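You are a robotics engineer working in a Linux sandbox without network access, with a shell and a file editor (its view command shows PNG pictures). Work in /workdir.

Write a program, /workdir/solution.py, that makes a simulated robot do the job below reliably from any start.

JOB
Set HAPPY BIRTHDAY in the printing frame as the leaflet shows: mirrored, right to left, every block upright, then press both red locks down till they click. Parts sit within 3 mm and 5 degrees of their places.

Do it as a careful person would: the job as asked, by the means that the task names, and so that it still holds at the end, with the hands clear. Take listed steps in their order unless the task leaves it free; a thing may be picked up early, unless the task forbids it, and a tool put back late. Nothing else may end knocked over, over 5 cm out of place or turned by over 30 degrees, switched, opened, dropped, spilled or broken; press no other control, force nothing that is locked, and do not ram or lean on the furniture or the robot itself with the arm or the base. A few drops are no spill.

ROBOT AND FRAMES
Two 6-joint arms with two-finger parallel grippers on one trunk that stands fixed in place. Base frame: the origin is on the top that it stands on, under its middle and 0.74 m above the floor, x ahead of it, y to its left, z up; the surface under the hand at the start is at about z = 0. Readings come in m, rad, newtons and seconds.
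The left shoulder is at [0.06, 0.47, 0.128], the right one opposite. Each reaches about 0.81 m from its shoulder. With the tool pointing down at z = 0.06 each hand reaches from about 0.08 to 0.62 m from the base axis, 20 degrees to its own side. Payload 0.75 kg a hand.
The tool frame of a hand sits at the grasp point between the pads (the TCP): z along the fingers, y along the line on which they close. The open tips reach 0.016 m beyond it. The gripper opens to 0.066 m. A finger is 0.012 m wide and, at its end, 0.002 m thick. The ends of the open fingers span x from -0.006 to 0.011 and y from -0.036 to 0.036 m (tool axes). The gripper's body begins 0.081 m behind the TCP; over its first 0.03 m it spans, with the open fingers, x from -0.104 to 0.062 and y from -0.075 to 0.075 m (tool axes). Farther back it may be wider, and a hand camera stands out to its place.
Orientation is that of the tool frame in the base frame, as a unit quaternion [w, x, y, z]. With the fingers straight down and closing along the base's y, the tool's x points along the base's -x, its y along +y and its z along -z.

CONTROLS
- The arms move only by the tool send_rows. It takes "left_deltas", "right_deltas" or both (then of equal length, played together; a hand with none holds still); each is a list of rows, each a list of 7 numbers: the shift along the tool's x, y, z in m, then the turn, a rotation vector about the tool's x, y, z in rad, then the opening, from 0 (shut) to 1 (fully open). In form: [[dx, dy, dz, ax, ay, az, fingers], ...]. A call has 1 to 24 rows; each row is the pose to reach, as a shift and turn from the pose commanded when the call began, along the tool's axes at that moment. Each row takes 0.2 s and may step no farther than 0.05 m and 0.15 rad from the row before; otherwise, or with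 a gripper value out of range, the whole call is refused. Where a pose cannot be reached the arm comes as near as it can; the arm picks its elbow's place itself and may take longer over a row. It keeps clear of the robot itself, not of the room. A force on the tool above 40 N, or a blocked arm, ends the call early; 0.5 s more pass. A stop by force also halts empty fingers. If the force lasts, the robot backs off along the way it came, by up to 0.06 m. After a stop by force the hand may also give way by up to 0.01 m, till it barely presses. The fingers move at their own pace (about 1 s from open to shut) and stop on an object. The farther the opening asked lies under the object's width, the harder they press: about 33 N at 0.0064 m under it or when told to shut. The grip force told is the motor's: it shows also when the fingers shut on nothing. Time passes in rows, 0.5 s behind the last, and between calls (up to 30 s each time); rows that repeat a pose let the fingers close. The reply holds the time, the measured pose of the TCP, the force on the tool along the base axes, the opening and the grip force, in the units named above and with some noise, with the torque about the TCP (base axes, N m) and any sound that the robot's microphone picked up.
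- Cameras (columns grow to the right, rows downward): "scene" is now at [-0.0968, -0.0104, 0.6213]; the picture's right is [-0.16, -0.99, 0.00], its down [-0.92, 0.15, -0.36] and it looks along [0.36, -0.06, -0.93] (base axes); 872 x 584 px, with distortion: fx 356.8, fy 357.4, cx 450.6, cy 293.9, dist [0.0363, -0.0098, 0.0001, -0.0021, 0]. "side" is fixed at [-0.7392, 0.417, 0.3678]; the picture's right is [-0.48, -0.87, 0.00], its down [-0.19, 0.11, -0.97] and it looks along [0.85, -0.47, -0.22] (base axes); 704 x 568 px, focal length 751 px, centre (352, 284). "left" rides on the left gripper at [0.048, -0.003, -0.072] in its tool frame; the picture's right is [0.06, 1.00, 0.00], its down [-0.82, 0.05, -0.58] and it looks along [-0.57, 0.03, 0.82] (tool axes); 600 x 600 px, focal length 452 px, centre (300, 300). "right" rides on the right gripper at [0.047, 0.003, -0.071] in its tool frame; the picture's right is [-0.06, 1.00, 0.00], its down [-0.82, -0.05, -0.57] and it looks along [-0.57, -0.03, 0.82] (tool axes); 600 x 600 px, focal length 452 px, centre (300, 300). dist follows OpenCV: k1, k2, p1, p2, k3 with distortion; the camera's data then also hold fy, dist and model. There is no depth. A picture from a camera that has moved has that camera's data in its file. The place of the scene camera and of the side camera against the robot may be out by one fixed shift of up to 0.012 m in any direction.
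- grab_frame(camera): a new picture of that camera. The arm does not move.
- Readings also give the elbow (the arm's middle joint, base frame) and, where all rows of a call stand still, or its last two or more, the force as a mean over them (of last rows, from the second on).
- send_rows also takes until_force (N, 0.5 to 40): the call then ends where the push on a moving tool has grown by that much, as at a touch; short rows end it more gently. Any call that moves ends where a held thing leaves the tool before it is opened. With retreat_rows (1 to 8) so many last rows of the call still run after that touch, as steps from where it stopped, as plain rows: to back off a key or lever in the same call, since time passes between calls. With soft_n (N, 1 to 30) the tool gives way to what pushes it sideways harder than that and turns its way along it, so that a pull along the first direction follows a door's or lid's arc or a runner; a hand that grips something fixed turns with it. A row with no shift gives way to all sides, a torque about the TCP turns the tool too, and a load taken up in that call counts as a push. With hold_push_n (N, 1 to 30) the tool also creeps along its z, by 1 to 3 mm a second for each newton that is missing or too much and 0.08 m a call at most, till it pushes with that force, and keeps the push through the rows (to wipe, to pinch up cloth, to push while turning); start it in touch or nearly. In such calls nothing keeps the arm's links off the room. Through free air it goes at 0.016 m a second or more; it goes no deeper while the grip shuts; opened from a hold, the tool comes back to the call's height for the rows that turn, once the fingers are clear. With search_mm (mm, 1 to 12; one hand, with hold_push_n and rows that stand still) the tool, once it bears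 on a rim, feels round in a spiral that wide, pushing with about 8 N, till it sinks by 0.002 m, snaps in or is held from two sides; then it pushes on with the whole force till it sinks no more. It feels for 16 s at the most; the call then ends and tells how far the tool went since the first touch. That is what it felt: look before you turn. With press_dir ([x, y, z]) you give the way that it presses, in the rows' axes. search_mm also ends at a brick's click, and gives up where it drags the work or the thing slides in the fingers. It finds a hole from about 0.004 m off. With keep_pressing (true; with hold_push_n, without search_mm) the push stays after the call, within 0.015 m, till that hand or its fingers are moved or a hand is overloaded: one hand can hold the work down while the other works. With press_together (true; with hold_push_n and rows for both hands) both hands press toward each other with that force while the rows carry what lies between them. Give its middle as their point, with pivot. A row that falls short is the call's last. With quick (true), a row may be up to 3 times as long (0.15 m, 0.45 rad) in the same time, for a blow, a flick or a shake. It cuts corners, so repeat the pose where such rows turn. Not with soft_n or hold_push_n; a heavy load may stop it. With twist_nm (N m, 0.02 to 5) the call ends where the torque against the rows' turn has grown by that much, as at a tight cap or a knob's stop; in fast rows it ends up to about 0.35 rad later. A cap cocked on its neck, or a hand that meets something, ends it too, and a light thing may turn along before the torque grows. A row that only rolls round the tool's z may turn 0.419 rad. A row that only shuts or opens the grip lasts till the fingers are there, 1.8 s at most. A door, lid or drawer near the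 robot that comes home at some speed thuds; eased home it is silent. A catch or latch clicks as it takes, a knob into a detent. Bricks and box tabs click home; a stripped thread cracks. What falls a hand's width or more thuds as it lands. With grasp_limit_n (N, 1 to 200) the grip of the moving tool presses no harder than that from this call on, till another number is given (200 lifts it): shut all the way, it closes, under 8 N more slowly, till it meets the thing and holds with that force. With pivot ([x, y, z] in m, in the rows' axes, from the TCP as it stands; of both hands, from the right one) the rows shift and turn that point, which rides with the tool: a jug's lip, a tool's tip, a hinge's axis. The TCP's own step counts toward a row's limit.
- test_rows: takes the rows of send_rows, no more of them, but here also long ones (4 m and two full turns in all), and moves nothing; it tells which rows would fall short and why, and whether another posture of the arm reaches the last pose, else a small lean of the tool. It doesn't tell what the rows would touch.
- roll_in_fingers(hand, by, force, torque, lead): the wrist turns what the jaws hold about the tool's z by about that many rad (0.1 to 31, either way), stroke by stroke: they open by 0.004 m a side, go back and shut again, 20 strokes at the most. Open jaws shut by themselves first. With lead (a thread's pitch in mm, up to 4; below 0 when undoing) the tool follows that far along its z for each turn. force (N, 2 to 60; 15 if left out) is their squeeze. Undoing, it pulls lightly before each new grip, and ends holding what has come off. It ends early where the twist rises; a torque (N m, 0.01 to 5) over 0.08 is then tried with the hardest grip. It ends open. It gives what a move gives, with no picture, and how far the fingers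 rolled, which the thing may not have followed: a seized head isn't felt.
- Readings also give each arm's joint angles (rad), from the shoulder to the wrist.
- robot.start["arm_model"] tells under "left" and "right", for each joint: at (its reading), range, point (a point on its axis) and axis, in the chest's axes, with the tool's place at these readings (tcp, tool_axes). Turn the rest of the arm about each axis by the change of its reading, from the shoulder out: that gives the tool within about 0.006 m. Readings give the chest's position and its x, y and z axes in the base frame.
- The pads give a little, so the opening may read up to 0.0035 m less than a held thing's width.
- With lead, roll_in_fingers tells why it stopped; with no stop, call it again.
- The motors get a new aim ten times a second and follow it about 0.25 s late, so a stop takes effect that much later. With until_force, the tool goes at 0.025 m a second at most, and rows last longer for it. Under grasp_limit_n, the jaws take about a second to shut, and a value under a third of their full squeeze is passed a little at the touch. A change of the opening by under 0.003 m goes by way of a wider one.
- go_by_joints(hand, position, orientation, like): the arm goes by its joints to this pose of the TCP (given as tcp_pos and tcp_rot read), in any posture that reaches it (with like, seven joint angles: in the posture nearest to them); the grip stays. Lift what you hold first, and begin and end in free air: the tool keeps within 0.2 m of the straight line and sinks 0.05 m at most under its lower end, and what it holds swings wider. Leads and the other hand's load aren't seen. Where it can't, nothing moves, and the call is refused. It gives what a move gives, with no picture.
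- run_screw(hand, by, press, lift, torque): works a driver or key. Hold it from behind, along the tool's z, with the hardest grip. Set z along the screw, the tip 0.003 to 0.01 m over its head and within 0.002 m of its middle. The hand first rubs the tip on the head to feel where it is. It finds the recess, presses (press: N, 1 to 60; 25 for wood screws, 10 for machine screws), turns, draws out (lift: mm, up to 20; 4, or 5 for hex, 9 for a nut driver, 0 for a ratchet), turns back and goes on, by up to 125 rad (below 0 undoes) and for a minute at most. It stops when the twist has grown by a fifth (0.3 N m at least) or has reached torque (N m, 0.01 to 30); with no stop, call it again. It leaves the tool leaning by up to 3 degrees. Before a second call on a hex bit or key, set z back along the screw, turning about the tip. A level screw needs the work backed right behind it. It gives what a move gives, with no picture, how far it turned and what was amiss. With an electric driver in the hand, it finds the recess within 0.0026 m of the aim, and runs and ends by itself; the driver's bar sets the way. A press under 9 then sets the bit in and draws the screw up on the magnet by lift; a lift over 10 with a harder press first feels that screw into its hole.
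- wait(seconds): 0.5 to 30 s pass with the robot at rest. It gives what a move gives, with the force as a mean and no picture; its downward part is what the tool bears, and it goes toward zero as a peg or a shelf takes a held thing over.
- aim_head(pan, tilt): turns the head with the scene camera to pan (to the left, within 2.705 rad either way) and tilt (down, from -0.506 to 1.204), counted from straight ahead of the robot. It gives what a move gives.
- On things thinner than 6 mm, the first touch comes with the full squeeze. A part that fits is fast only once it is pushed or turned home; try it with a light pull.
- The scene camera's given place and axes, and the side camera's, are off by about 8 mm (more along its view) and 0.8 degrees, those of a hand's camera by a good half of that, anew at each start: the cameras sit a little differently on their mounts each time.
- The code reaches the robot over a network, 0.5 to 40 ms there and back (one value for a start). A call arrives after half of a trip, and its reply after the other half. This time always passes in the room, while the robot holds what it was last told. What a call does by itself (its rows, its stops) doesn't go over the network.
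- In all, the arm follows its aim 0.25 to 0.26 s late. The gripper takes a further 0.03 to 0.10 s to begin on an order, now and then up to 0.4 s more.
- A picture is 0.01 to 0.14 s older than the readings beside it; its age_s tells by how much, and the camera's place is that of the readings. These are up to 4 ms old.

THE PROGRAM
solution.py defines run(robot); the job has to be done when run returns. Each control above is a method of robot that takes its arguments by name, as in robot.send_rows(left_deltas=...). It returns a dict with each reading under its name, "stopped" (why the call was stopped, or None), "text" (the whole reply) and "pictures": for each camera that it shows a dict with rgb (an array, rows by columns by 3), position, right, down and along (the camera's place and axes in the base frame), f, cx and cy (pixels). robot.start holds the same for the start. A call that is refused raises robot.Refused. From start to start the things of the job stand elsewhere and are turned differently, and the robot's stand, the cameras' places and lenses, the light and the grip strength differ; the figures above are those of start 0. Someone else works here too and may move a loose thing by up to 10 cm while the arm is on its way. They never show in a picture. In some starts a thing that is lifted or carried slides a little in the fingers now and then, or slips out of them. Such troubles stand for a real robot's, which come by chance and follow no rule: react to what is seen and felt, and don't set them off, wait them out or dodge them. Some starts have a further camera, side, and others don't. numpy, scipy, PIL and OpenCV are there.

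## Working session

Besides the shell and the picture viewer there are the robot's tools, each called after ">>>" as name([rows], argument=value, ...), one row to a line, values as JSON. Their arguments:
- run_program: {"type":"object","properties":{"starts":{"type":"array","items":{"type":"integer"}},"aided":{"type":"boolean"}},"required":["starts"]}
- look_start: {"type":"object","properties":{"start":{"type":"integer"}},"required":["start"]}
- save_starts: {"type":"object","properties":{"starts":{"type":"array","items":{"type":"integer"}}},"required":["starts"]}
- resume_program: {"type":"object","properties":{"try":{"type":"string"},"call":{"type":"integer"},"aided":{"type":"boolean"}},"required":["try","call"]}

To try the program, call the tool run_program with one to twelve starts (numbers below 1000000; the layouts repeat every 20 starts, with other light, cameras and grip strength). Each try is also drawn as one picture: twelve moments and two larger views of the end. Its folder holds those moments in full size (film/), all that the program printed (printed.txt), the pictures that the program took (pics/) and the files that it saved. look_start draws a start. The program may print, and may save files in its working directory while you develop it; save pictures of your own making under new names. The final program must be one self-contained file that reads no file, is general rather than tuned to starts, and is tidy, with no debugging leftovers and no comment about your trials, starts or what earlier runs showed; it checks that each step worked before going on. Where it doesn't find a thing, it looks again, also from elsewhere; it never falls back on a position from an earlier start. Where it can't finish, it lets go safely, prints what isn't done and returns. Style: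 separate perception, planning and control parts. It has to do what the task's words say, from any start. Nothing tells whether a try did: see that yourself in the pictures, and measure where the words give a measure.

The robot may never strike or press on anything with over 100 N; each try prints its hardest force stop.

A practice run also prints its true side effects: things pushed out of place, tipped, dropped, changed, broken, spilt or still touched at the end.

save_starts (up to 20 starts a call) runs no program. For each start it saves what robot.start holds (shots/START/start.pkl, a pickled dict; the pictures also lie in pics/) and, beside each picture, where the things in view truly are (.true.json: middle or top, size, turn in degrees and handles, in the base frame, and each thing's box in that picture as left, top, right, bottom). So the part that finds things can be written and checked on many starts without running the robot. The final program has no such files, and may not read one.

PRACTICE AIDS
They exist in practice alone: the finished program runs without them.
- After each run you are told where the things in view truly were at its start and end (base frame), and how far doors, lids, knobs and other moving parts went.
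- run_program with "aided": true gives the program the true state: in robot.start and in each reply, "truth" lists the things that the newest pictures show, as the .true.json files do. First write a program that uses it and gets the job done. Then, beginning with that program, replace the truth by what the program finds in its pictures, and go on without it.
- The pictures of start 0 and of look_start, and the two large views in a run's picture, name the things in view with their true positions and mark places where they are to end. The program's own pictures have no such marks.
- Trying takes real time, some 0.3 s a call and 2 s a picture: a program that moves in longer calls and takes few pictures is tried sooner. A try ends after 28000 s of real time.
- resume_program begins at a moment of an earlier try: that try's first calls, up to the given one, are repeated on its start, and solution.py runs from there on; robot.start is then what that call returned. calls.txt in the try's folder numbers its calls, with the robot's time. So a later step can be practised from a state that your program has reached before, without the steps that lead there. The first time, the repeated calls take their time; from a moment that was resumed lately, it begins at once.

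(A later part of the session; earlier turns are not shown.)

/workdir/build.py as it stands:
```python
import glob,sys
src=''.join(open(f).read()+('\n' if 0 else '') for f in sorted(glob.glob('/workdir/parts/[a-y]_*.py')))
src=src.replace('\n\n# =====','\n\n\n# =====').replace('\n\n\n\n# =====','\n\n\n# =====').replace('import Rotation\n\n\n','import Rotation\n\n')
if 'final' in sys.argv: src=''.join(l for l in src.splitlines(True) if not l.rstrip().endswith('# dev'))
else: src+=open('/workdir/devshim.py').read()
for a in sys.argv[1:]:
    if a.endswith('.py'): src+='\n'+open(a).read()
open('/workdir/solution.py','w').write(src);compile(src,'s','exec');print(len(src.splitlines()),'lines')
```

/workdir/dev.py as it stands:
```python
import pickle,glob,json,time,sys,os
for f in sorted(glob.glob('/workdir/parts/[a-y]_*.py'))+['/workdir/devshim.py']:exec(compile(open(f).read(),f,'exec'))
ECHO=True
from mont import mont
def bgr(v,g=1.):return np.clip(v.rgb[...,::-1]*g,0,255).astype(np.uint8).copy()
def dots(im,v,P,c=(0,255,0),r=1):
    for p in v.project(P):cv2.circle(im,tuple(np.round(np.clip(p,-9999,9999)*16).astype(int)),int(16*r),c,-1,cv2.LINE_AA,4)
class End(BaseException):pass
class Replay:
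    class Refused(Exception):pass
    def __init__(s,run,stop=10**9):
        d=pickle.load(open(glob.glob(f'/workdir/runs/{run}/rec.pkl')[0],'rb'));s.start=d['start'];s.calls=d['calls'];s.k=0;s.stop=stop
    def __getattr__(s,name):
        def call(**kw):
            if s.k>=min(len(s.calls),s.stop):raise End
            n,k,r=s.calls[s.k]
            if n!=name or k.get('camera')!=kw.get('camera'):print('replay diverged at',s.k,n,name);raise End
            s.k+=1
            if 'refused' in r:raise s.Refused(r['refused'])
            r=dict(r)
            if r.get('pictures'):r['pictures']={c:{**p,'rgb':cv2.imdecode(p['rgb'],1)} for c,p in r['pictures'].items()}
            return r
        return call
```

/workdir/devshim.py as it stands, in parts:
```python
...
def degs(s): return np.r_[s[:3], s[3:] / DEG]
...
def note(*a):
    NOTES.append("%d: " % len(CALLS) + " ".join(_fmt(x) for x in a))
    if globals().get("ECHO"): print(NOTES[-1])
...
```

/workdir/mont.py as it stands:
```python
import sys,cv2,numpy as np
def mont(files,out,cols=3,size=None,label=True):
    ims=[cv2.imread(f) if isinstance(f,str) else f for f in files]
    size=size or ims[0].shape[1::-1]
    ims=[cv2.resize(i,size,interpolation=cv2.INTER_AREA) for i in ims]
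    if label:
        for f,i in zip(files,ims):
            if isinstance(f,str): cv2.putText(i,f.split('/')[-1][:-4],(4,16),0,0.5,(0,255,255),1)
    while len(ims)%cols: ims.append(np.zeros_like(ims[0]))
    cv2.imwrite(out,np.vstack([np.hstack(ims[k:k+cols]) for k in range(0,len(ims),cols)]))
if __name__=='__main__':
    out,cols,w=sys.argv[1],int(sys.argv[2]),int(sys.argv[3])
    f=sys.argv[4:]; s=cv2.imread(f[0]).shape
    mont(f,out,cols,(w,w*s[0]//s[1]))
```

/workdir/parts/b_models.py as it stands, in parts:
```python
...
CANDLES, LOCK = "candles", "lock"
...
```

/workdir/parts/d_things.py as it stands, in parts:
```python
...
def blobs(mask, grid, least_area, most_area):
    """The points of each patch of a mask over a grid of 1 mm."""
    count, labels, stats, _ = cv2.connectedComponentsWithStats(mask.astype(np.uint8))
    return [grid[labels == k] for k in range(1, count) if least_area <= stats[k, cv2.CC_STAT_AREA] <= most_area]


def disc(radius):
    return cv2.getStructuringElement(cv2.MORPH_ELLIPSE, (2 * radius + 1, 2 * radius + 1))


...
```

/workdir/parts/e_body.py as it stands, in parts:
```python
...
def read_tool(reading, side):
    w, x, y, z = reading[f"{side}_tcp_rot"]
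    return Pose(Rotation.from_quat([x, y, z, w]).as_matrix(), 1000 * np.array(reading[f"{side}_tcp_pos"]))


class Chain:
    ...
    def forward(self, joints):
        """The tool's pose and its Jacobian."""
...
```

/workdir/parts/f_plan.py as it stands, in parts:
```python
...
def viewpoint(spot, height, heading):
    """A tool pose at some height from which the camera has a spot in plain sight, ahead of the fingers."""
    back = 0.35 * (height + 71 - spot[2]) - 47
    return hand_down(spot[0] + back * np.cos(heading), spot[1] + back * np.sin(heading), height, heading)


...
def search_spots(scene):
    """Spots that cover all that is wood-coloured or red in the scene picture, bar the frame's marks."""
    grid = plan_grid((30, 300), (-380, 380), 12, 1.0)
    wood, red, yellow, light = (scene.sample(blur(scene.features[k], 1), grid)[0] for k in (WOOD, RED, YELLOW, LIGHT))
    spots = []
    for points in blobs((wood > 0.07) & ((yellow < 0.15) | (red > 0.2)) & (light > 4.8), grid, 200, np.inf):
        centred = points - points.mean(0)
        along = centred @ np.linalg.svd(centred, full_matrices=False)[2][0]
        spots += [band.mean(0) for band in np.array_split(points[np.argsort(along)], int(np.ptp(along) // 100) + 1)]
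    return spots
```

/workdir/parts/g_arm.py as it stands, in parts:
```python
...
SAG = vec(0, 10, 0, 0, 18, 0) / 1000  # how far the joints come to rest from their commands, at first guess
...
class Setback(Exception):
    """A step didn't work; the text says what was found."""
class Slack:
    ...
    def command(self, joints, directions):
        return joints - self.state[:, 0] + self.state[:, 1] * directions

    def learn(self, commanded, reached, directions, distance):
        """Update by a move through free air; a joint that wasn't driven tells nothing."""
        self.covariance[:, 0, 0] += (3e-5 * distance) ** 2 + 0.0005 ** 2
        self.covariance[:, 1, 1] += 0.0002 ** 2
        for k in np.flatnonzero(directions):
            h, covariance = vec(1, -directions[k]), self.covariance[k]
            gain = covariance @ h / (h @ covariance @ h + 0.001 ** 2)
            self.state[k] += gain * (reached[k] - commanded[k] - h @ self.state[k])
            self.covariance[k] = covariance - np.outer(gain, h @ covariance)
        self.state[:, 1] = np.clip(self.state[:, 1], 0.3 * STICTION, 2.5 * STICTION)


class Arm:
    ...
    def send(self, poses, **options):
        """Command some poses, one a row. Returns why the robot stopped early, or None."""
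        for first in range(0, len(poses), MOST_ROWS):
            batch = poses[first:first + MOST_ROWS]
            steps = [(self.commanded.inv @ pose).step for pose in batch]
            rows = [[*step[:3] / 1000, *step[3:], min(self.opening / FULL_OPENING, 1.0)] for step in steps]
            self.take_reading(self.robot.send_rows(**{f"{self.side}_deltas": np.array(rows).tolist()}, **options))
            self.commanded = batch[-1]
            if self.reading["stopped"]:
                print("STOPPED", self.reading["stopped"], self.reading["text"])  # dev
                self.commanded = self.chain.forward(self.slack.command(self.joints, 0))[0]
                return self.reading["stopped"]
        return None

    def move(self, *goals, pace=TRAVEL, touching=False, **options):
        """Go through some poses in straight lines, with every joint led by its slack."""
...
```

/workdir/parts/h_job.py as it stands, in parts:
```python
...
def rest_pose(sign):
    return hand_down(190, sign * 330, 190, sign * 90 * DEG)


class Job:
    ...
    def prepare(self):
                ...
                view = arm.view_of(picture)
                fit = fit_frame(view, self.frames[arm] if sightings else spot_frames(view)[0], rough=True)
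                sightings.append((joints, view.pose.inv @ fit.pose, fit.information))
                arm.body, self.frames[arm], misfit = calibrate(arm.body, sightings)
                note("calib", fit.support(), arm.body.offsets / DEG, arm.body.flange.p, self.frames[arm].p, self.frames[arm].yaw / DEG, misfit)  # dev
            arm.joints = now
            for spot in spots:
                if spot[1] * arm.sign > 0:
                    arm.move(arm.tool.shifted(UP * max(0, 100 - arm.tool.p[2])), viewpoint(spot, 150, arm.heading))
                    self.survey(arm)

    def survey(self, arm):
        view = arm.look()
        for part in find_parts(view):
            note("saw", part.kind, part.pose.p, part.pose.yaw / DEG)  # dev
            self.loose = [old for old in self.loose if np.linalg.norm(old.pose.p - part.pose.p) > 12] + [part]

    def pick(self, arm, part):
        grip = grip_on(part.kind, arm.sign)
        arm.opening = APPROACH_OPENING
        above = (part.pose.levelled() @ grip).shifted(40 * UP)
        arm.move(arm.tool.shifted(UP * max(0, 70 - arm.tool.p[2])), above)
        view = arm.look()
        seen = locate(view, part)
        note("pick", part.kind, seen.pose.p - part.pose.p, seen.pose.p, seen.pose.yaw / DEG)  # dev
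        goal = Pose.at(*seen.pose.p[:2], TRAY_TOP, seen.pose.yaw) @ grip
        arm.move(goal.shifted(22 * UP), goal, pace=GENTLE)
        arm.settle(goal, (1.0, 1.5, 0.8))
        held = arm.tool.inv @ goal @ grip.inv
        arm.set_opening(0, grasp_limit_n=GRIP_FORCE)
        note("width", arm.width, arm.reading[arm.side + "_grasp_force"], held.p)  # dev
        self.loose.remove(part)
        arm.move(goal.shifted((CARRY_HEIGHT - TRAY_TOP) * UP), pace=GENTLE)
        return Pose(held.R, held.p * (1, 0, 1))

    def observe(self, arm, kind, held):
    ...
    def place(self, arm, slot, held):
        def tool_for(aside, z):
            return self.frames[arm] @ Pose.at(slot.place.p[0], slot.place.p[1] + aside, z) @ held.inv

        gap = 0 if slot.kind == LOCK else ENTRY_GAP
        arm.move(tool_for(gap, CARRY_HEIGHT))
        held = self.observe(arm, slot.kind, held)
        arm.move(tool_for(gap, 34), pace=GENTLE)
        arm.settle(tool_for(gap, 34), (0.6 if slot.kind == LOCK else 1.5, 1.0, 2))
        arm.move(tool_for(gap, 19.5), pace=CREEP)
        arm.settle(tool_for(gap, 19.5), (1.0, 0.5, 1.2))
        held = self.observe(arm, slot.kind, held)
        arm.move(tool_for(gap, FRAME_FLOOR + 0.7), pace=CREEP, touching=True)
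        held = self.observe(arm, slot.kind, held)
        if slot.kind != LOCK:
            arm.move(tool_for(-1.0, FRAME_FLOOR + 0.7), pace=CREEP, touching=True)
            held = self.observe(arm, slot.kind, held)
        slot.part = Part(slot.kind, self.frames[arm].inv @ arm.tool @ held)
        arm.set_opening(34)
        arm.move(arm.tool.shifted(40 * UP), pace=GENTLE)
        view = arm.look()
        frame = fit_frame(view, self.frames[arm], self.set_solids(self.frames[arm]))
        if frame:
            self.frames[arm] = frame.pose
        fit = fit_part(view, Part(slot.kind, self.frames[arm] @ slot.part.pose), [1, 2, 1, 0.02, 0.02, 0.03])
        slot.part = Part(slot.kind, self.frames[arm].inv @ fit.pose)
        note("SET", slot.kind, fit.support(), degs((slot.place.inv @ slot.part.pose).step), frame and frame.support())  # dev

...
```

>>> run_program(starts=[0], aided=true)

```text
start 0: the program ran to its end; ended at 268 s after 127 calls; force stops 38, the hardest at 62 N; side effects: none; picture: runs/004_start0/film.png
truly, at the start (base frame, m): printing frame middle [0.161, 0.001, 0.009], turned -91.0 degrees; candle ornament block middle [0.12, -0.235, 0.02], turned -90.0 degrees; letter h block middle [0.18, -0.175, 0.02], turned -88.0 degrees; letter a block middle [0.175, 0.239, 0.02], turned -93.0 degrees; letter p block middle [0.06, -0.175, 0.02], turned -94.0 degrees; letter p block middle [0.06, -0.295, 0.02], turned -87.0 degrees; letter y block middle [0.24, -0.235, 0.02], turned -88.0 degrees; candle ornament block middle [0.115, 0.3, 0.02], turned -91.0 degrees; letter b block middle [0.055, 0.301, 0.02], turned -87.0 degrees; letter i block middle [0.115, 0.24, 0.02], turned -90.0 degrees; letter r block middle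 [0.12, -0.175, 0.02], turned -84.0 degrees; letter t block middle [0.114, 0.18, 0.02], turned -94.0 degrees; letter h block middle [0.18, -0.235, 0.02], turned -89.0 degrees; letter d block middle [0.175, 0.299, 0.02], turned -91.0 degrees; letter a block middle [0.06, -0.235, 0.02], turned -92.0 degrees; letter y block middle [0.055, 0.241, 0.02], turned -90.0 degrees
truly, at the end (base frame, m): printing frame middle [0.162, 0.004, 0.009], turned -90.0 degrees; candle ornament block middle [0.201, -0.122, 0.017], turned -90.0 degrees; letter h block middle [0.21, -0.161, 0.02], turned -106.0 degrees; letter a block middle [0.175, 0.239, 0.02], turned -93.0 degrees; letter p block middle [0.072, -0.165, 0.02], turned -94.0 degrees; letter p block middle [0.069, -0.285, 0.02], turned -86.0 degrees; letter y block middle [0.252, -0.225, 0.02], turned -88.0 degrees; candle ornament block middle [0.115, 0.3, 0.02], turned -91.0 degrees; letter b block middle [0.055, 0.301, 0.02], turned -87.0 degrees; letter i block middle [0.115, 0.24, 0.02], turned -90.0 degrees; letter r block middle [0.132, -0.165, 0.02], turned -84.0 degrees; letter t block middle [0.114, 0.18, 0.02], turned -94.0 degrees; letter h block middle [0.195, -0.224, 0.02], turned -89.0 degrees; letter d block middle [0.175, 0.299, 0.02], turned -91.0 degrees; letter a block middle [0.087, -0.216, 0.02], turned -83.0 degrees; letter y block middle [0.055, 0.241, 0.02], turned -90.0 degrees
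at 42 N (the readings are from after the stop); the commanded pose is now the measured one
Traceback (most recent call last):
  File "solution.py", line 1151, in run
    try: _run(Recorder(robot))
         ~~~~^^^^^^^^^^^^^^^^^
  File "solution.py", line 1120, in run
    Job(robot).work()
    ~~~~~~~~~~~~~~~^^
  File "solution.py", line 1114, in work
    self.place(arm, slot, self.pick(arm, part))
    ~~~~~~~~~~^^^^^^^^^^^^^^^^^^^^^^^^^^^^^^^^^
  File "solution.py", line 1083, in place
    arm.move(tool_for(gap, CARRY_HEIGHT))
    ~~~~~~~~^^^^^^^^^^^^^^^^^^^^^^^^^^^^^
  File "solution.py", line 959, in move
    stopped = self.send(poses + poses[-1:], **options)
  File "solution.py", line 936, in send
    self.take_reading(self.robot.send_rows(**{f"{self.side}_deltas": np.array(rows).tolist()}, **options))
                      ~~~~~~~~~~~~~~~~~~~~^^^^^^^^^^^^^^^^^^^^^^^^^^^^^^^^^^^^^^^^^^^^^^^^^^^^^^^^^^^^^^^
  File "solution.py", line 1141, in call
    try: r = getattr(s._r, name)(**kw)
             ~~~~~~~~~~~~~~~~~~~^^^^^^
Refused: row 24 steps farther than a row can; nothing moved
Traceback (most recent call last):
  File "solution.py", line 1151, in run
    try: _run(Recorder(robot))
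         ~~~~^^^^^^^^^^^^^^^^^
  File "solution.py", line 1120, in run
    Job(robot).work()
    ~~~~~~~~~~~~~~~^^
  File "solution.py", line 1114, in work
    self.place(arm, slot, self.pick(arm, part))
    ~~~~~~~~~~^^^^^^^^^^^^^^^^^^^^^^^^^^^^^^^^^
  File "solution.py", line 1083, in place
    arm.move(tool_for(gap, CARRY_HEIGHT))
    ~~~~~~~~^^^^^^^^^^^^^^^^^^^^^^^^^^^^^
  File "solution.py", line 959, in move
    stopped = self.send(poses + poses[-1:], **options)
  File "solution.py", line 936, in send
    self.take_reading(self.robot.send_rows(**{f"{self.side}_deltas": np.array(rows).tolist()}, **options))
                      ~~~~~~~~~~~~~~~~~~~~^^^^^^^^^^^^^^^^^^^^^^^^^^^^^^^^^^^^^^^^^^^^^^^^^^^^^^^^^^^^^^^
  File "solution.py", line 1141, in call
    try: r = getattr(s._r, name)(**kw)
             ~~~~~~~~~~~~~~~~~~~^^^^^^
Refused: row 24 steps farther than a row can; nothing moved
```

```bash
cd /workdir; head -60 runs/004_start0/notes.txt | cut -c1-260; grep -n STOPPED runs/004_start0/printed.txt | head -3 | cut -c1-250
```

```text
5: scene [159.9 2.9 0.0] -0.67 ([237.4 -229.3 12.0] [154.4 -228.6 12.0] [71.2 -228.6 12.0] [231.1 234.8 12.0] [150.7 235.4 12.0] [70.0 236.1 12.0] [112.0 31.2 12.0] [111.1 -23.3 12.0])
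14: mounts ([3.6 4.5 2.0] [3.6 4.5 2.0] [3.6 4.6 2.0] [3.6 4.6 1.9] [3.6 4.6 1.9])
14: calib 0.95 [-0.0 -0.2 -0.1 2.0 0.2 0.0] [0.0 0.0 -0.0] [153.6 -2.1 0.0] -2.89 0.00
14: calib 0.99 [0.0 -0.6 0.5 2.0 0.0 1.2] [0.1 0.2 0.0] [154.2 0.0 0.0] -1.65 0.09
14: calib 0.90 [0.0 -0.6 0.5 1.9 0.1 1.2] [-0.3 0.2 -0.0] [154.9 -0.1 0.0] -1.65 0.16
14: calib 0.97 [0.0 -0.6 0.5 1.8 0.0 1.2] [-0.2 0.3 -0.3] [155.1 0.1 0.0] -1.73 0.19
16: ((L 0.91) (A 0.92))
16: saw L [230.0 235.8 8.3] 2.22
16: saw A [170.7 238.4 9.7] -4.00
18: ((L 0.91) (A 0.91) (E 0.89) (T 0.91) (I 0.93) (Y 0.91))
18: saw L [230.3 236.5 8.2] 2.49
18: saw A [170.5 239.1 9.6] -4.03
18: saw E [169.2 178.7 8.6] -4.14
18: saw T [109.6 180.0 7.9] -5.07
18: saw I [111.2 240.2 8.5] -0.85
18: saw Y [51.6 241.8 8.4] -0.48
20: ((A 0.90) (T 0.91) (I 0.93) (Y 0.91) (lock 1.00))
20: saw A [170.3 239.4 9.0] -4.30
20: saw T [109.8 180.3 7.2] -6.31
20: saw I [110.9 240.4 8.1] -0.75
20: saw Y [51.3 241.9 8.3] -0.04
20: saw lock [49.7 179.4 3.9] -1.49
22: ()
31: mounts ([3.8 1.1 0.6] [3.8 1.1 0.6] [3.8 1.1 0.5] [3.8 1.1 0.5] [3.8 1.1 0.5])
31: calib 1.00 [0.0 0.0 0.0 -0.8 0.2 0.0] [-0.0 0.0 -0.0] [160.0 1.6 0.0] 0.15 0.00
31: calib 0.94 [0.0 -0.4 0.5 -0.7 0.2 0.9] [-0.0 0.0 0.1] [160.1 -0.5 0.0] -0.74 0.08
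31: calib 0.95 [-0.0 -0.1 0.2 -0.8 0.3 0.7] [0.1 0.1 -0.1] [160.4 0.7 0.0] -0.58 0.24
31: calib 0.95 [0.0 0.0 0.1 -0.8 0.3 0.8] [0.1 0.1 -0.0] [160.7 1.1 0.0] -0.71 0.24
33: ((Y 0.93) (H 0.90) (H 0.91) (candles 0.91))
33: saw Y [239.4 -236.1 8.0] 2.37
33: saw H [179.4 -176.4 7.6] 1.70
33: saw H [180.0 -236.9 9.9] 0.93
33: saw candles [120.2 -236.8 8.7] 0.52
35: ((Y 0.94) (H 0.84) (H 0.85) (R 0.91) (candles 0.92) (A 0.94))
35: saw Y [239.5 -234.2 7.6] 2.69
35: saw H [179.2 -174.8 7.7] 2.06
35: saw H [179.1 -235.2 9.1] 0.79
35: saw R [119.2 -175.7 8.2] 6.69
35: saw candles [119.6 -235.7 9.8] 0.44
35: saw A [60.1 -236.0 10.0] -1.19
37: ((candles 0.91) (P 0.92) (A 0.91))
37: saw candles [118.5 -234.7 10.0] 0.34
37: saw P [58.8 -175.0 8.6] -3.62
37: saw A [59.0 -235.0 10.1] -1.92
39: ()
42: locate 0.65
42: pick candles [1.0 8.1 -0.5] [119.5 -226.6 9.5] 0.75
48: NOT settled [5.7 32.9 -10.9] [-3.1 -3.7 -2.5]
49: width 0.00 0.20 [1.5 -34.9 36.0]
52:   held 0.07 0.00 [-0.0 0.4 0.2 -1.4 -0.0 0.0] frame None
52:   in frame [-36.1 -224.1 9.1 -4.9 1.0 1.4]
58: NOT settled [97.8 43.4 18.8] [-3.3 4.0 -1.7]
64: NOT settled [-0.9 1.1 1.7] [-0.4 1.2 0.8]
65:   held 0.00 0.00 [0.0 0.0 -0.0 0.0 -0.0 -0.0] frame (0.98 152 [1.0 2.4 0.0 0.1 0.1 1.0])
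65:   in frame [21.2 -73.9 18.1 -1.4 0.3 -1.8]
67:   held 0.07 0.00 [-0.0 0.1 0.1 -0.3 -0.0 0.0] frame (0.97 68 [-0.2 -0.2 0.0 -0.1 -0.0 0.0])
67:   in frame [7.3 -95.8 -2.2 -2.7 2.1 -1.0]
69:   held 0.00 0.00 [-0.0 0.0 0.0 0.0 -0.0 -0.0] frame (0.98 61 [0.1 -0.2 -0.1 0.0 -0.1 -0.0])
69:   in frame [8.5 -97.7 -2.3 -3.1 1.8 -0.1]
72: SET candles 0.02 [-16.7 -22.1 -9.7 -3.1 1.7 -0.0] 0.97
1:STOPPED stopped in row 5 (right hand): the force on the tool passed its limit at 42 N (the readings are from after the stop) (hand on the other arm); the commanded pose is now the measured one time: 46.4
25:STOPPED stopped in row 12 (right hand): the force on the tool passed its limit at 46 N (the readings are from after the stop); the commanded pose is now the measured one time: 75.1
48:STOPPED stopped in row 7 (right hand): the force on the tool passed its limit at 45 N (the readings are from after the stop); the commanded pose is now the measured one time: 77.0
```

```bash
cd /workdir; cat > tr.py <<'E'
exec(open('dev.py').read())
d=pickle.load(open(glob.glob(f'runs/{sys.argv[1]}/rec.pkl')[0],'rb'));a,b=int(sys.argv[2]),int(sys.argv[3])
f=lambda x,n=1:' '.join(f'%{4+n}.{n}f'%v for v in x)
for t in d['trace']:
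    if a<=t['call']<=b:print(t['call'],t['side'][0],'T' if t['touching'] else ' ',f(t['goal'],0),'| err',f(degs(t['error'])),'| dq',f((t['got']-t['want'])*1e3,0),'| dir',''.join('-0+'[int(x)+1] for x in t['directions']),'| F',f(t['force'],0),*(['| sag',f(t['state'][:,0]*1e3,0),'| b',f(t['state'][:,1]*1e3,0)] if len(sys.argv)>4 else []))
E
python3 tr.py 004_start0 0 47 s; python3 mont.py v/a.png 4 450 $(ls runs/004_start0/pics/0{1,2,3,4}*_{left,right}.png | sort | sed -n '3,22p')
```

```text
2 l    190  330  190 | err  -0.2  -1.9   0.8  -0.2   0.0   0.2 | dq    5    3   -4    2   -0    8 | dir ++-0-- | F   -0    1   -1 | sag    5   13   -4    0   18    8 | b    6   12    8    2    2    5
4 r    190 -330  190 | err  -1.1   2.0   1.6   0.2   0.2   0.4 | dq    7    2   -7    4    4   -0 | dir ++-0-- | F   -1   -1   -1 | sag    7   12   -7    0   22   -0 | b    6   12    8    2    3    5
7 l    160   48  150 | err  -0.4   1.2  -2.4   0.2   0.5  -0.1 | dq   -3    0    7    8   -3   -7 | dir ++-0++ | F   -1    3   -2 | sag    2   13    3    0   15    2 | b    6   12    8    2    3    5
9 l    185  -27   95 | err  -0.9  -0.0  -1.0   0.0   0.4  -0.0 | dq   -1    2    0    7    0   -2 | dir -+--++ | F   -2    4   -0 | sag    2   15    3    7   15   -0 | b    6   12    8    2    3    5
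11 l    135    8   70 | err  -1.6  -0.4  -0.7  -0.2   0.0   0.1 | dq    3   -0    3    1   -5    5 | dir +-+--- | F    1   -5   -1 | sag    4   15    6    8   10    4 | b    5   12    7    2    2    6
13 l    176   78   80 | err   1.1   0.5   3.1   0.2  -0.1  -0.3 | dq   -2   -2   -8   -3   14   -5 | dir --+0-- | F    2   -3   -1 | sag    3   13   -1    8   22   -0 | b    5   12    7    2    2    6
15 l    231  261  150 | err   0.7  -0.3   2.1  -0.7  -0.5  -0.4 | dq   -1   -9    2    0   -7   -9 | dir --+-+- | F    1   -2    0 | sag    2    3    1    8   15   -9 | b    5   12    7    2    3    6
17 l    151  262  150 | err   0.2  -0.4   4.5  -0.3  -0.3   0.5 | dq    2   -7  -10   -3   10   11 | dir +-++++ | F    1   -2    0 | sag    4   -3   -8    6   24   -1 | b    5   12    7    2    3    4
19 l     70  262  150 | err   0.2   0.2  -0.8   0.1   0.0   0.1 | dq   -1    2    2    0   -1    1 | dir +-++-+ | F    1   -2    1 | sag    2   -1   -6    6   23   -1 | b    5   12    7    2    2    4
21 l    112   57  150 | err  -1.6   0.1  -7.4   0.6   0.2  -0.1 | dq    3   12    9    2   -9    1 | dir -+-0+- | F   -0    4   -1 | sag    5    8    1    6   14    1 | b    5   10    8    2    3    4
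24 r    159  -42  150 | err   3.7 -45.7   4.4  -0.2   0.5   0.2 | dq  -39 -143  188    8  -40  -44 | dir ++--++ | F   -1   -4   -1 | sag  -32 -129  179    8  -16  -41 | b    6   12    8    2    3    7
26 r    185   33   95 | err  -2.0 -106.6  38.5  -1.6   0.0  10.2 | dq  -53 -374  468  -10  -68 -228 | dir ++--++ | F    2    2    0 | sag  -32 -129  179    8  -16  -41 | b    6   12    8    2    3    7
28 r    135   -2   70 | err  49.7 -69.2  61.1  -1.0  -0.4 -17.1 | dq -140 -231  148   -9  100  162 | dir ++-+-- | F    1  -16    3 | sag -160 -341  315   -0   68   80 | b    6   13    9    3    6   12
30 r    174  -72   80 | err   7.7  -1.8  45.6  -1.2   0.0 -11.3 | dq  -17  -36 -108   -4  165  181 | dir ++++-- | F    3   -1    7 | sag -174 -370  255   -4  199  220 | b    7   13   20    3    6   12
32 r    237 -255  150 | err  -4.3 -13.1  78.2  -0.8  -2.0  -2.3 | dq    7  -88 -182  -35  260   47 | dir --+++- | F    2    2    1 | sag -167 -431   80  -38  443  265 | b    8    4   20    3    1   12
34 r    154 -255  150 | err -35.7  20.6  24.3   0.8  -0.9  -1.6 | dq  179   -4  -80  -12   66  210 | dir ++++-+ | F   -0    2    2 | sag  -34 -434    6  -49  500  434 | b    2    5   20    3    6    2
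36 r     71 -255  150 | err -28.9  30.2  17.4   1.2   0.3  -0.2 | dq  121   78 -121    4   22  123 | dir +-++-+ | F   -0    1    0 | sag   58 -387  -90  -45  517  528 | b    2   30   20    3    6    2
38 r    111  -49  150 | err  64.9 -69.7 -86.1  -1.5   1.7   0.4 | dq -209  -48  377   22 -294 -226 | dir -+--+- | F   -1   -3    0 | sag -130 -431  254  -25  240  321 | b    2   30   20    3    6    2
40 l    190  330  190 | err  -5.2  15.0  10.6   1.7   0.1   2.4 | dq  -15  -38  -11  -18   72   27 | dir --+++- | F    0   -2    2 | sag  -10  -27  -10  -12   85   28 | b    5    8    9    2    3    4
41 r    118 -231   77 | err -22.4  34.2  65.2   0.2  -0.8  -0.1 | dq  119   -5 -235  -15  235  125 | dir +-+-++ | F   -0    2    1 | sag  -30 -436   52  -39  462  429 | b    2   30   20    3    5    2
43 r    119 -223   35 | err -32.2 -46.0  13.2  -0.9  -0.3  -0.8 | dq  109 -195  136   -9   73  127 | dir 0++0-0 | F    1   -0    1 | sag  -30 -601  177  -39  524  429 | b    2   30   19    3    6    2
44 r    119 -223   35 | err -36.8 -12.5  12.6   1.8  -0.8  -0.2 | dq  149 -112   63  -14   18  161 | dir -+-+-- | F    1    0    4 | sag  -30 -601  177  -39  524  429 | b    2   30   19    3    6    2
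45 r    119 -223   35 | err -35.2 -10.4  12.3   2.5   0.1   0.6 | dq  129 -112   64    9    4  112 | dir -+-+-- | F    1   -1    5 | sag  -30 -601  177  -39  524  429 | b    2   30   19    3    6    2
46 r    119 -223   35 | err -33.7  -8.6  12.0   3.1   0.8   1.6 | dq  110 -109   64   29   -6   63 | dir -+--+- | F    1   -1    4 | sag  -30 -601  177  -39  524  429 | b    2   30   19    3    6    2
47 r    119 -223   35 | err -33.4  -7.6  11.2   3.4   2.1   2.1 | dq   90 -105   64   61  -11   14 | dir -+--+- | F    1   -1    6 | sag  -30 -601  177  -39  524  429 | b    2   30   19    3    6    2ls: cannot access 'runs/004_start0/pics/01*_right.png': No such file or directory
ls: cannot access 'runs/004_start0/pics/03*_left.png': No such file or directory
ls: cannot access 'runs/004_start0/pics/04*_left.png': No such file or directory
```

View /workdir/v/a.png

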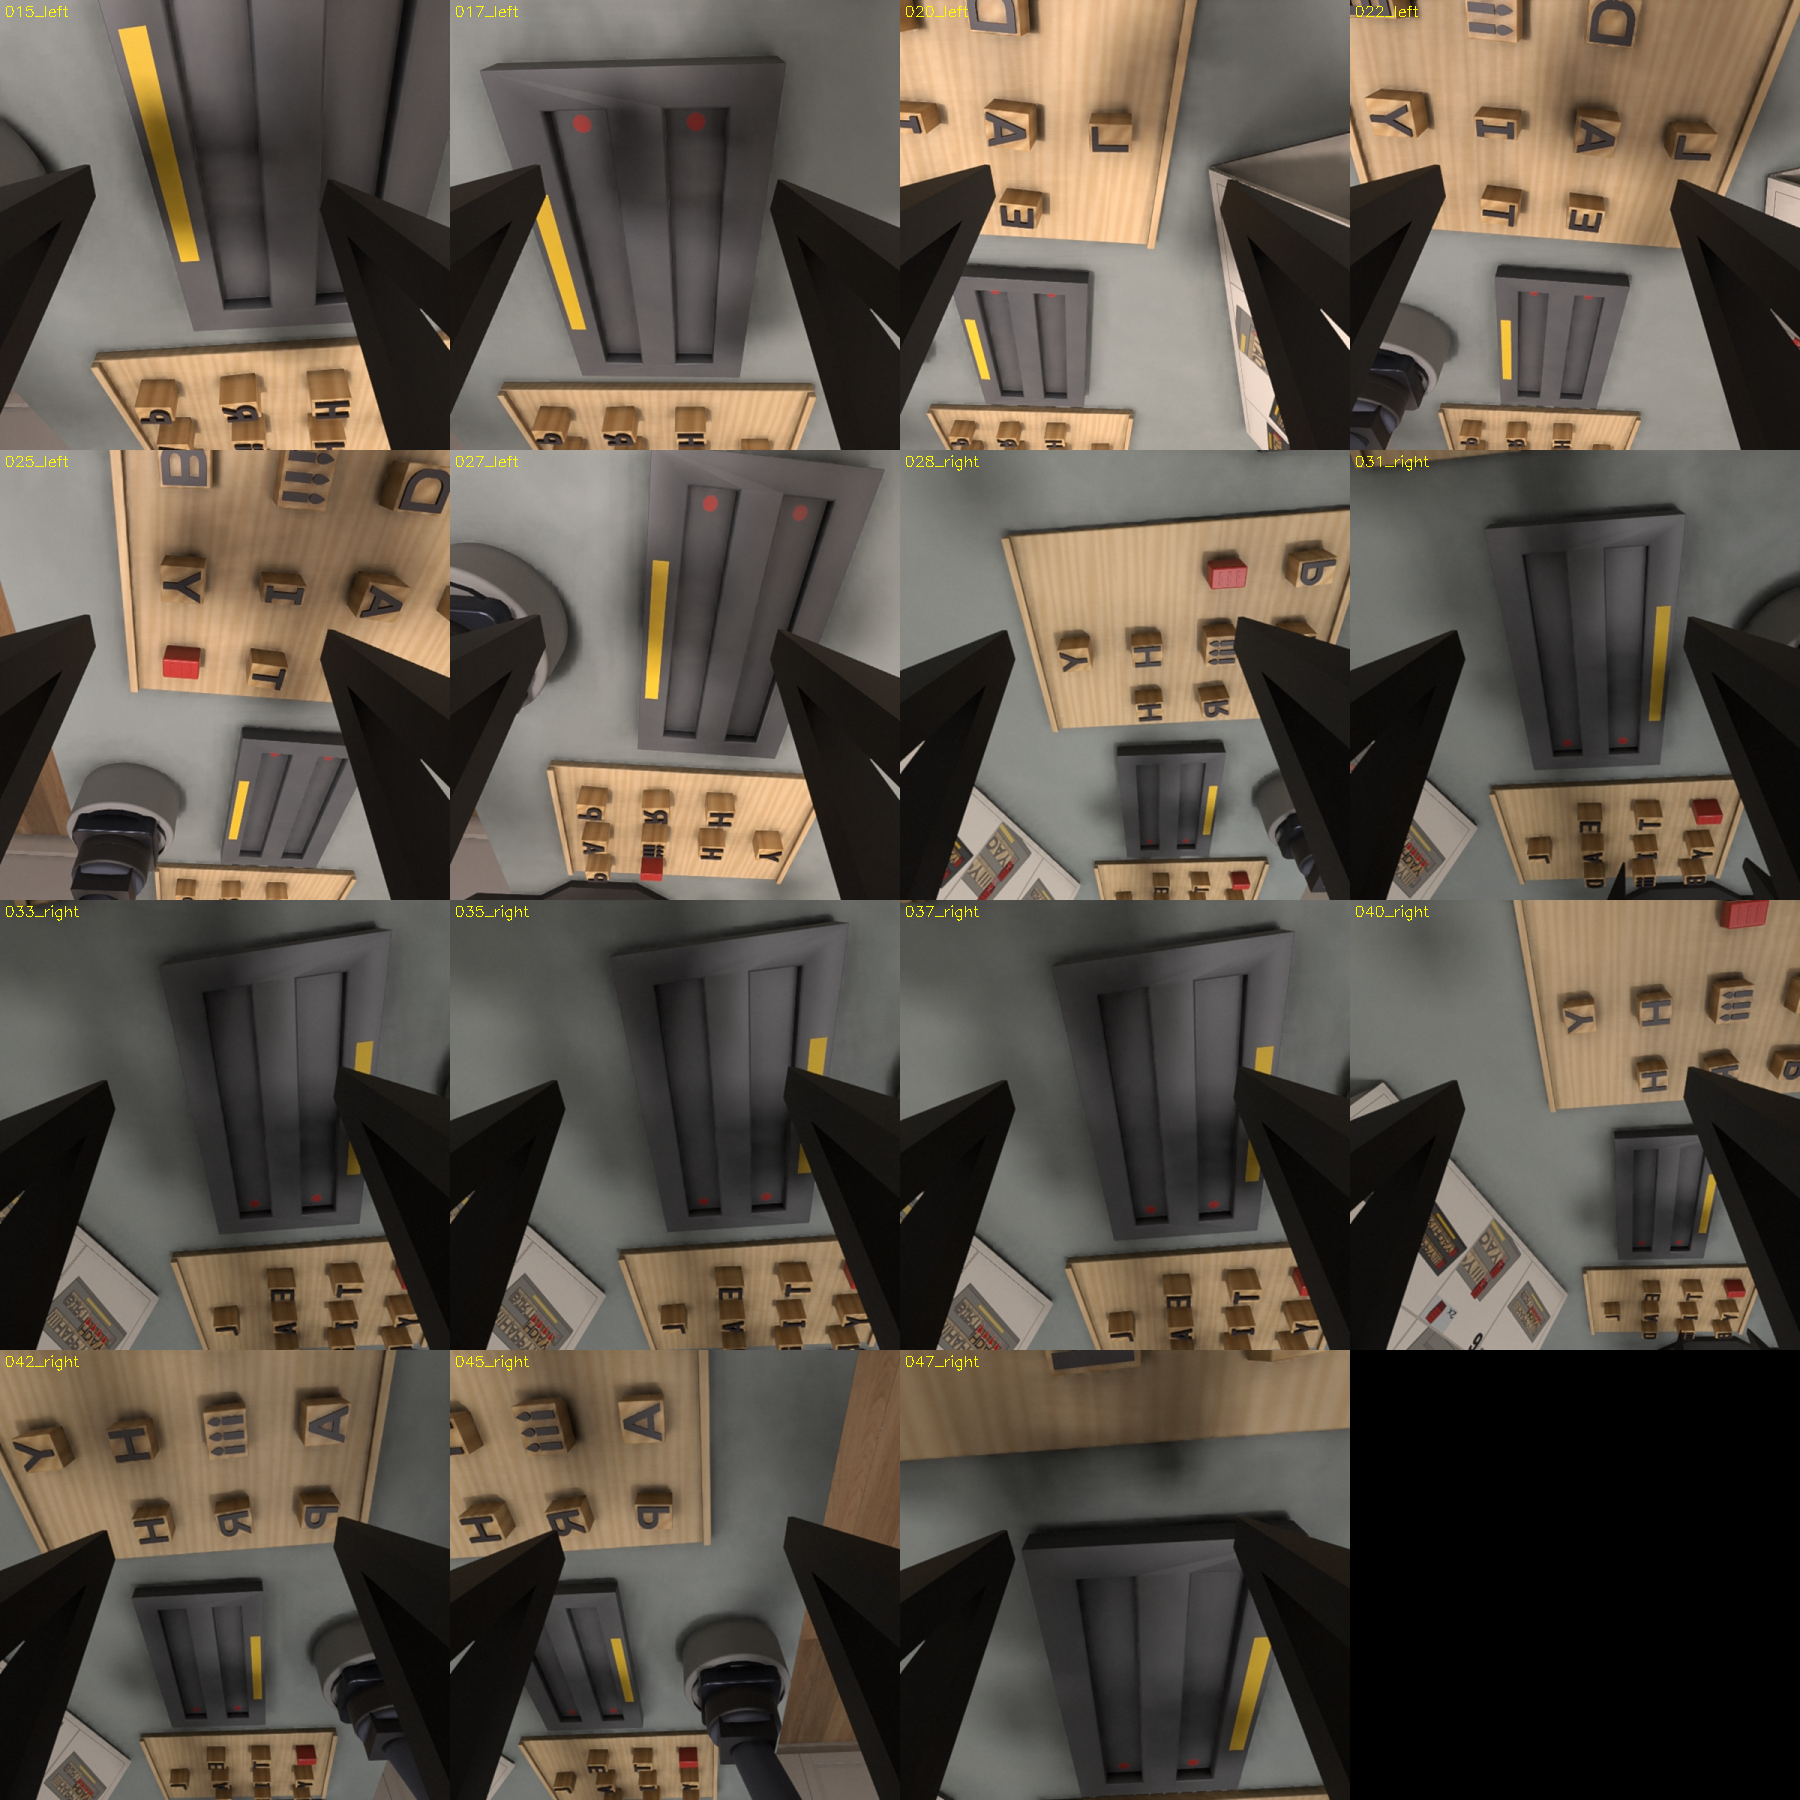

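```bash
cd /workdir; python3 - <<'E'
s=open('parts/g_arm.py').read()
s=s.replace('''        """Update by a move through free air; a joint that wasn't driven tells nothing."""
''','''        """Update by a move through free air; a joint that wasn't driven tells nothing."""
        if abs(reached - commanded - SAG).max() > 0.06:
            return
''')
s=s.replace('''                print("STOPPED", self.reading["stopped"], self.reading["text"])  # dev
                self.commanded = self.chain.forward(self.slack.command(self.joints, 0))[0]
                return self.reading["stopped"]
''','''                note("STOPPED", self.reading["stopped"])  # dev
                self.commanded = read_tool(self.reading, self.side)
                raise Setback(self.reading["stopped"])
''')
open('parts/g_arm.py','w').write(s)
s=open('parts/f_plan.py').read()
s=s.replace('back = 0.35 * (height','back = 0.5 * (height')
s=s.replace('''    spots = []
    for points in blobs((wood > 0.07) & ((yellow < 0.15) | (red > 0.2)) & (light > 4.8), grid, 200, np.inf):''','''    bar = cv2.dilate(((yellow > 0.15) & (yellow > 1.3 * red)).astype(np.uint8), disc(5)) > 0
    spots = []
    for points in blobs((wood > 0.07) & (light > 4.8) & ~bar, grid, 200, np.inf):''')
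open('parts/f_plan.py','w').write(s)
s=open('parts/h_job.py').read()
s=s.replace('''viewpoint(spot, 150, arm.heading))
                    self.survey(arm)
''','''viewpoint(spot, 160, arm.heading))
                    self.survey(arm)
            arm.move(rest_pose(arm.sign))
''')
s=s.replace('''        self.loose.remove(part)
''','''        self.loose.remove(part)
        if arm.width < 18:
            raise Setback("nothing gripped")
''')
s=s.replace('''        if slot.kind != LOCK:
            arm.move(tool_for(-1.0''','''        if slot.kind != LOCK:
            arm.move(tool_for(-1.0''')
open('parts/h_job.py','w').write(s)
E
python3 build.py
```

```text
1160 lines
```

>>> run_program(starts=[0], aided=true)

```text
start 0: the program ran to its end; ended at 562 s after 417 calls; force stops 0; side effects: none; picture: runs/005_start0/film.png
truly, at the start (base frame, m): printing frame middle [0.161, 0.001, 0.009], turned -91.0 degrees; candle ornament block middle [0.12, -0.235, 0.02], turned -90.0 degrees; letter h block middle [0.18, -0.175, 0.02], turned -88.0 degrees; letter a block middle [0.175, 0.239, 0.02], turned -93.0 degrees; letter p block middle [0.06, -0.175, 0.02], turned -94.0 degrees; letter p block middle [0.06, -0.295, 0.02], turned -87.0 degrees; letter y block middle [0.24, -0.235, 0.02], turned -88.0 degrees; candle ornament block middle [0.115, 0.3, 0.02], turned -91.0 degrees; letter b block middle [0.055, 0.301, 0.02], turned -87.0 degrees; letter i block middle [0.115, 0.24, 0.02], turned -90.0 degrees; letter r block middle [0.12, -0.175, 0.02], turned -84.0 degrees; letter t block middle [0.114, 0.18, 0.02], turned -94.0 degrees; letter h block middle [0.18, -0.235, 0.02], turned -89.0 degrees; letter d block middle [0.175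, 0.299, 0.02], turned -91.0 degrees; letter a block middle [0.06, -0.235, 0.02], turned -92.0 degrees; letter y block middle [0.055, 0.241, 0.02], turned -90.0 degrees
truly, at the end (base frame, m): printing frame middle [0.161, 0.001, 0.009], turned -91.0 degrees; candle ornament block middle [0.184, -0.074, 0.02], turned -91.0 degrees; letter h block middle [0.136, -0.004, 0.02], turned -91.0 degrees; letter a block middle [0.137, 0.04, 0.02], turned -91.0 degrees; letter p block middle [0.186, 0.014, 0.02], turned -91.0 degrees; letter p block middle [0.186, -0.005, 0.02], turned -91.0 degrees; letter y block middle [0.186, 0.035, 0.02], turned -91.0 degrees; candle ornament block middle [0.187, 0.057, 0.022], turned -153.0 degrees; letter b block middle [0.135, -0.077, 0.02], turned -91.0 degrees; letter i block middle [0.135, -0.061, 0.02], turned -91.0 degrees; letter r block middle [0.135, -0.044, 0.02], turned -91.0 degrees; letter t block middle [0.136, -0.024, 0.02], turned -91.0 degrees; letter h block middle [0.185, -0.049, 0.02], turned -91.0 degrees; letter d block middle [0.136, 0.017, 0.02], turned -91.0 degrees; letter a block middle [0.185, -0.026, 0.02], turned -91.0 degrees; letter y block middle [0.137, 0.062, 0.02], turned -91.0 degrees
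```

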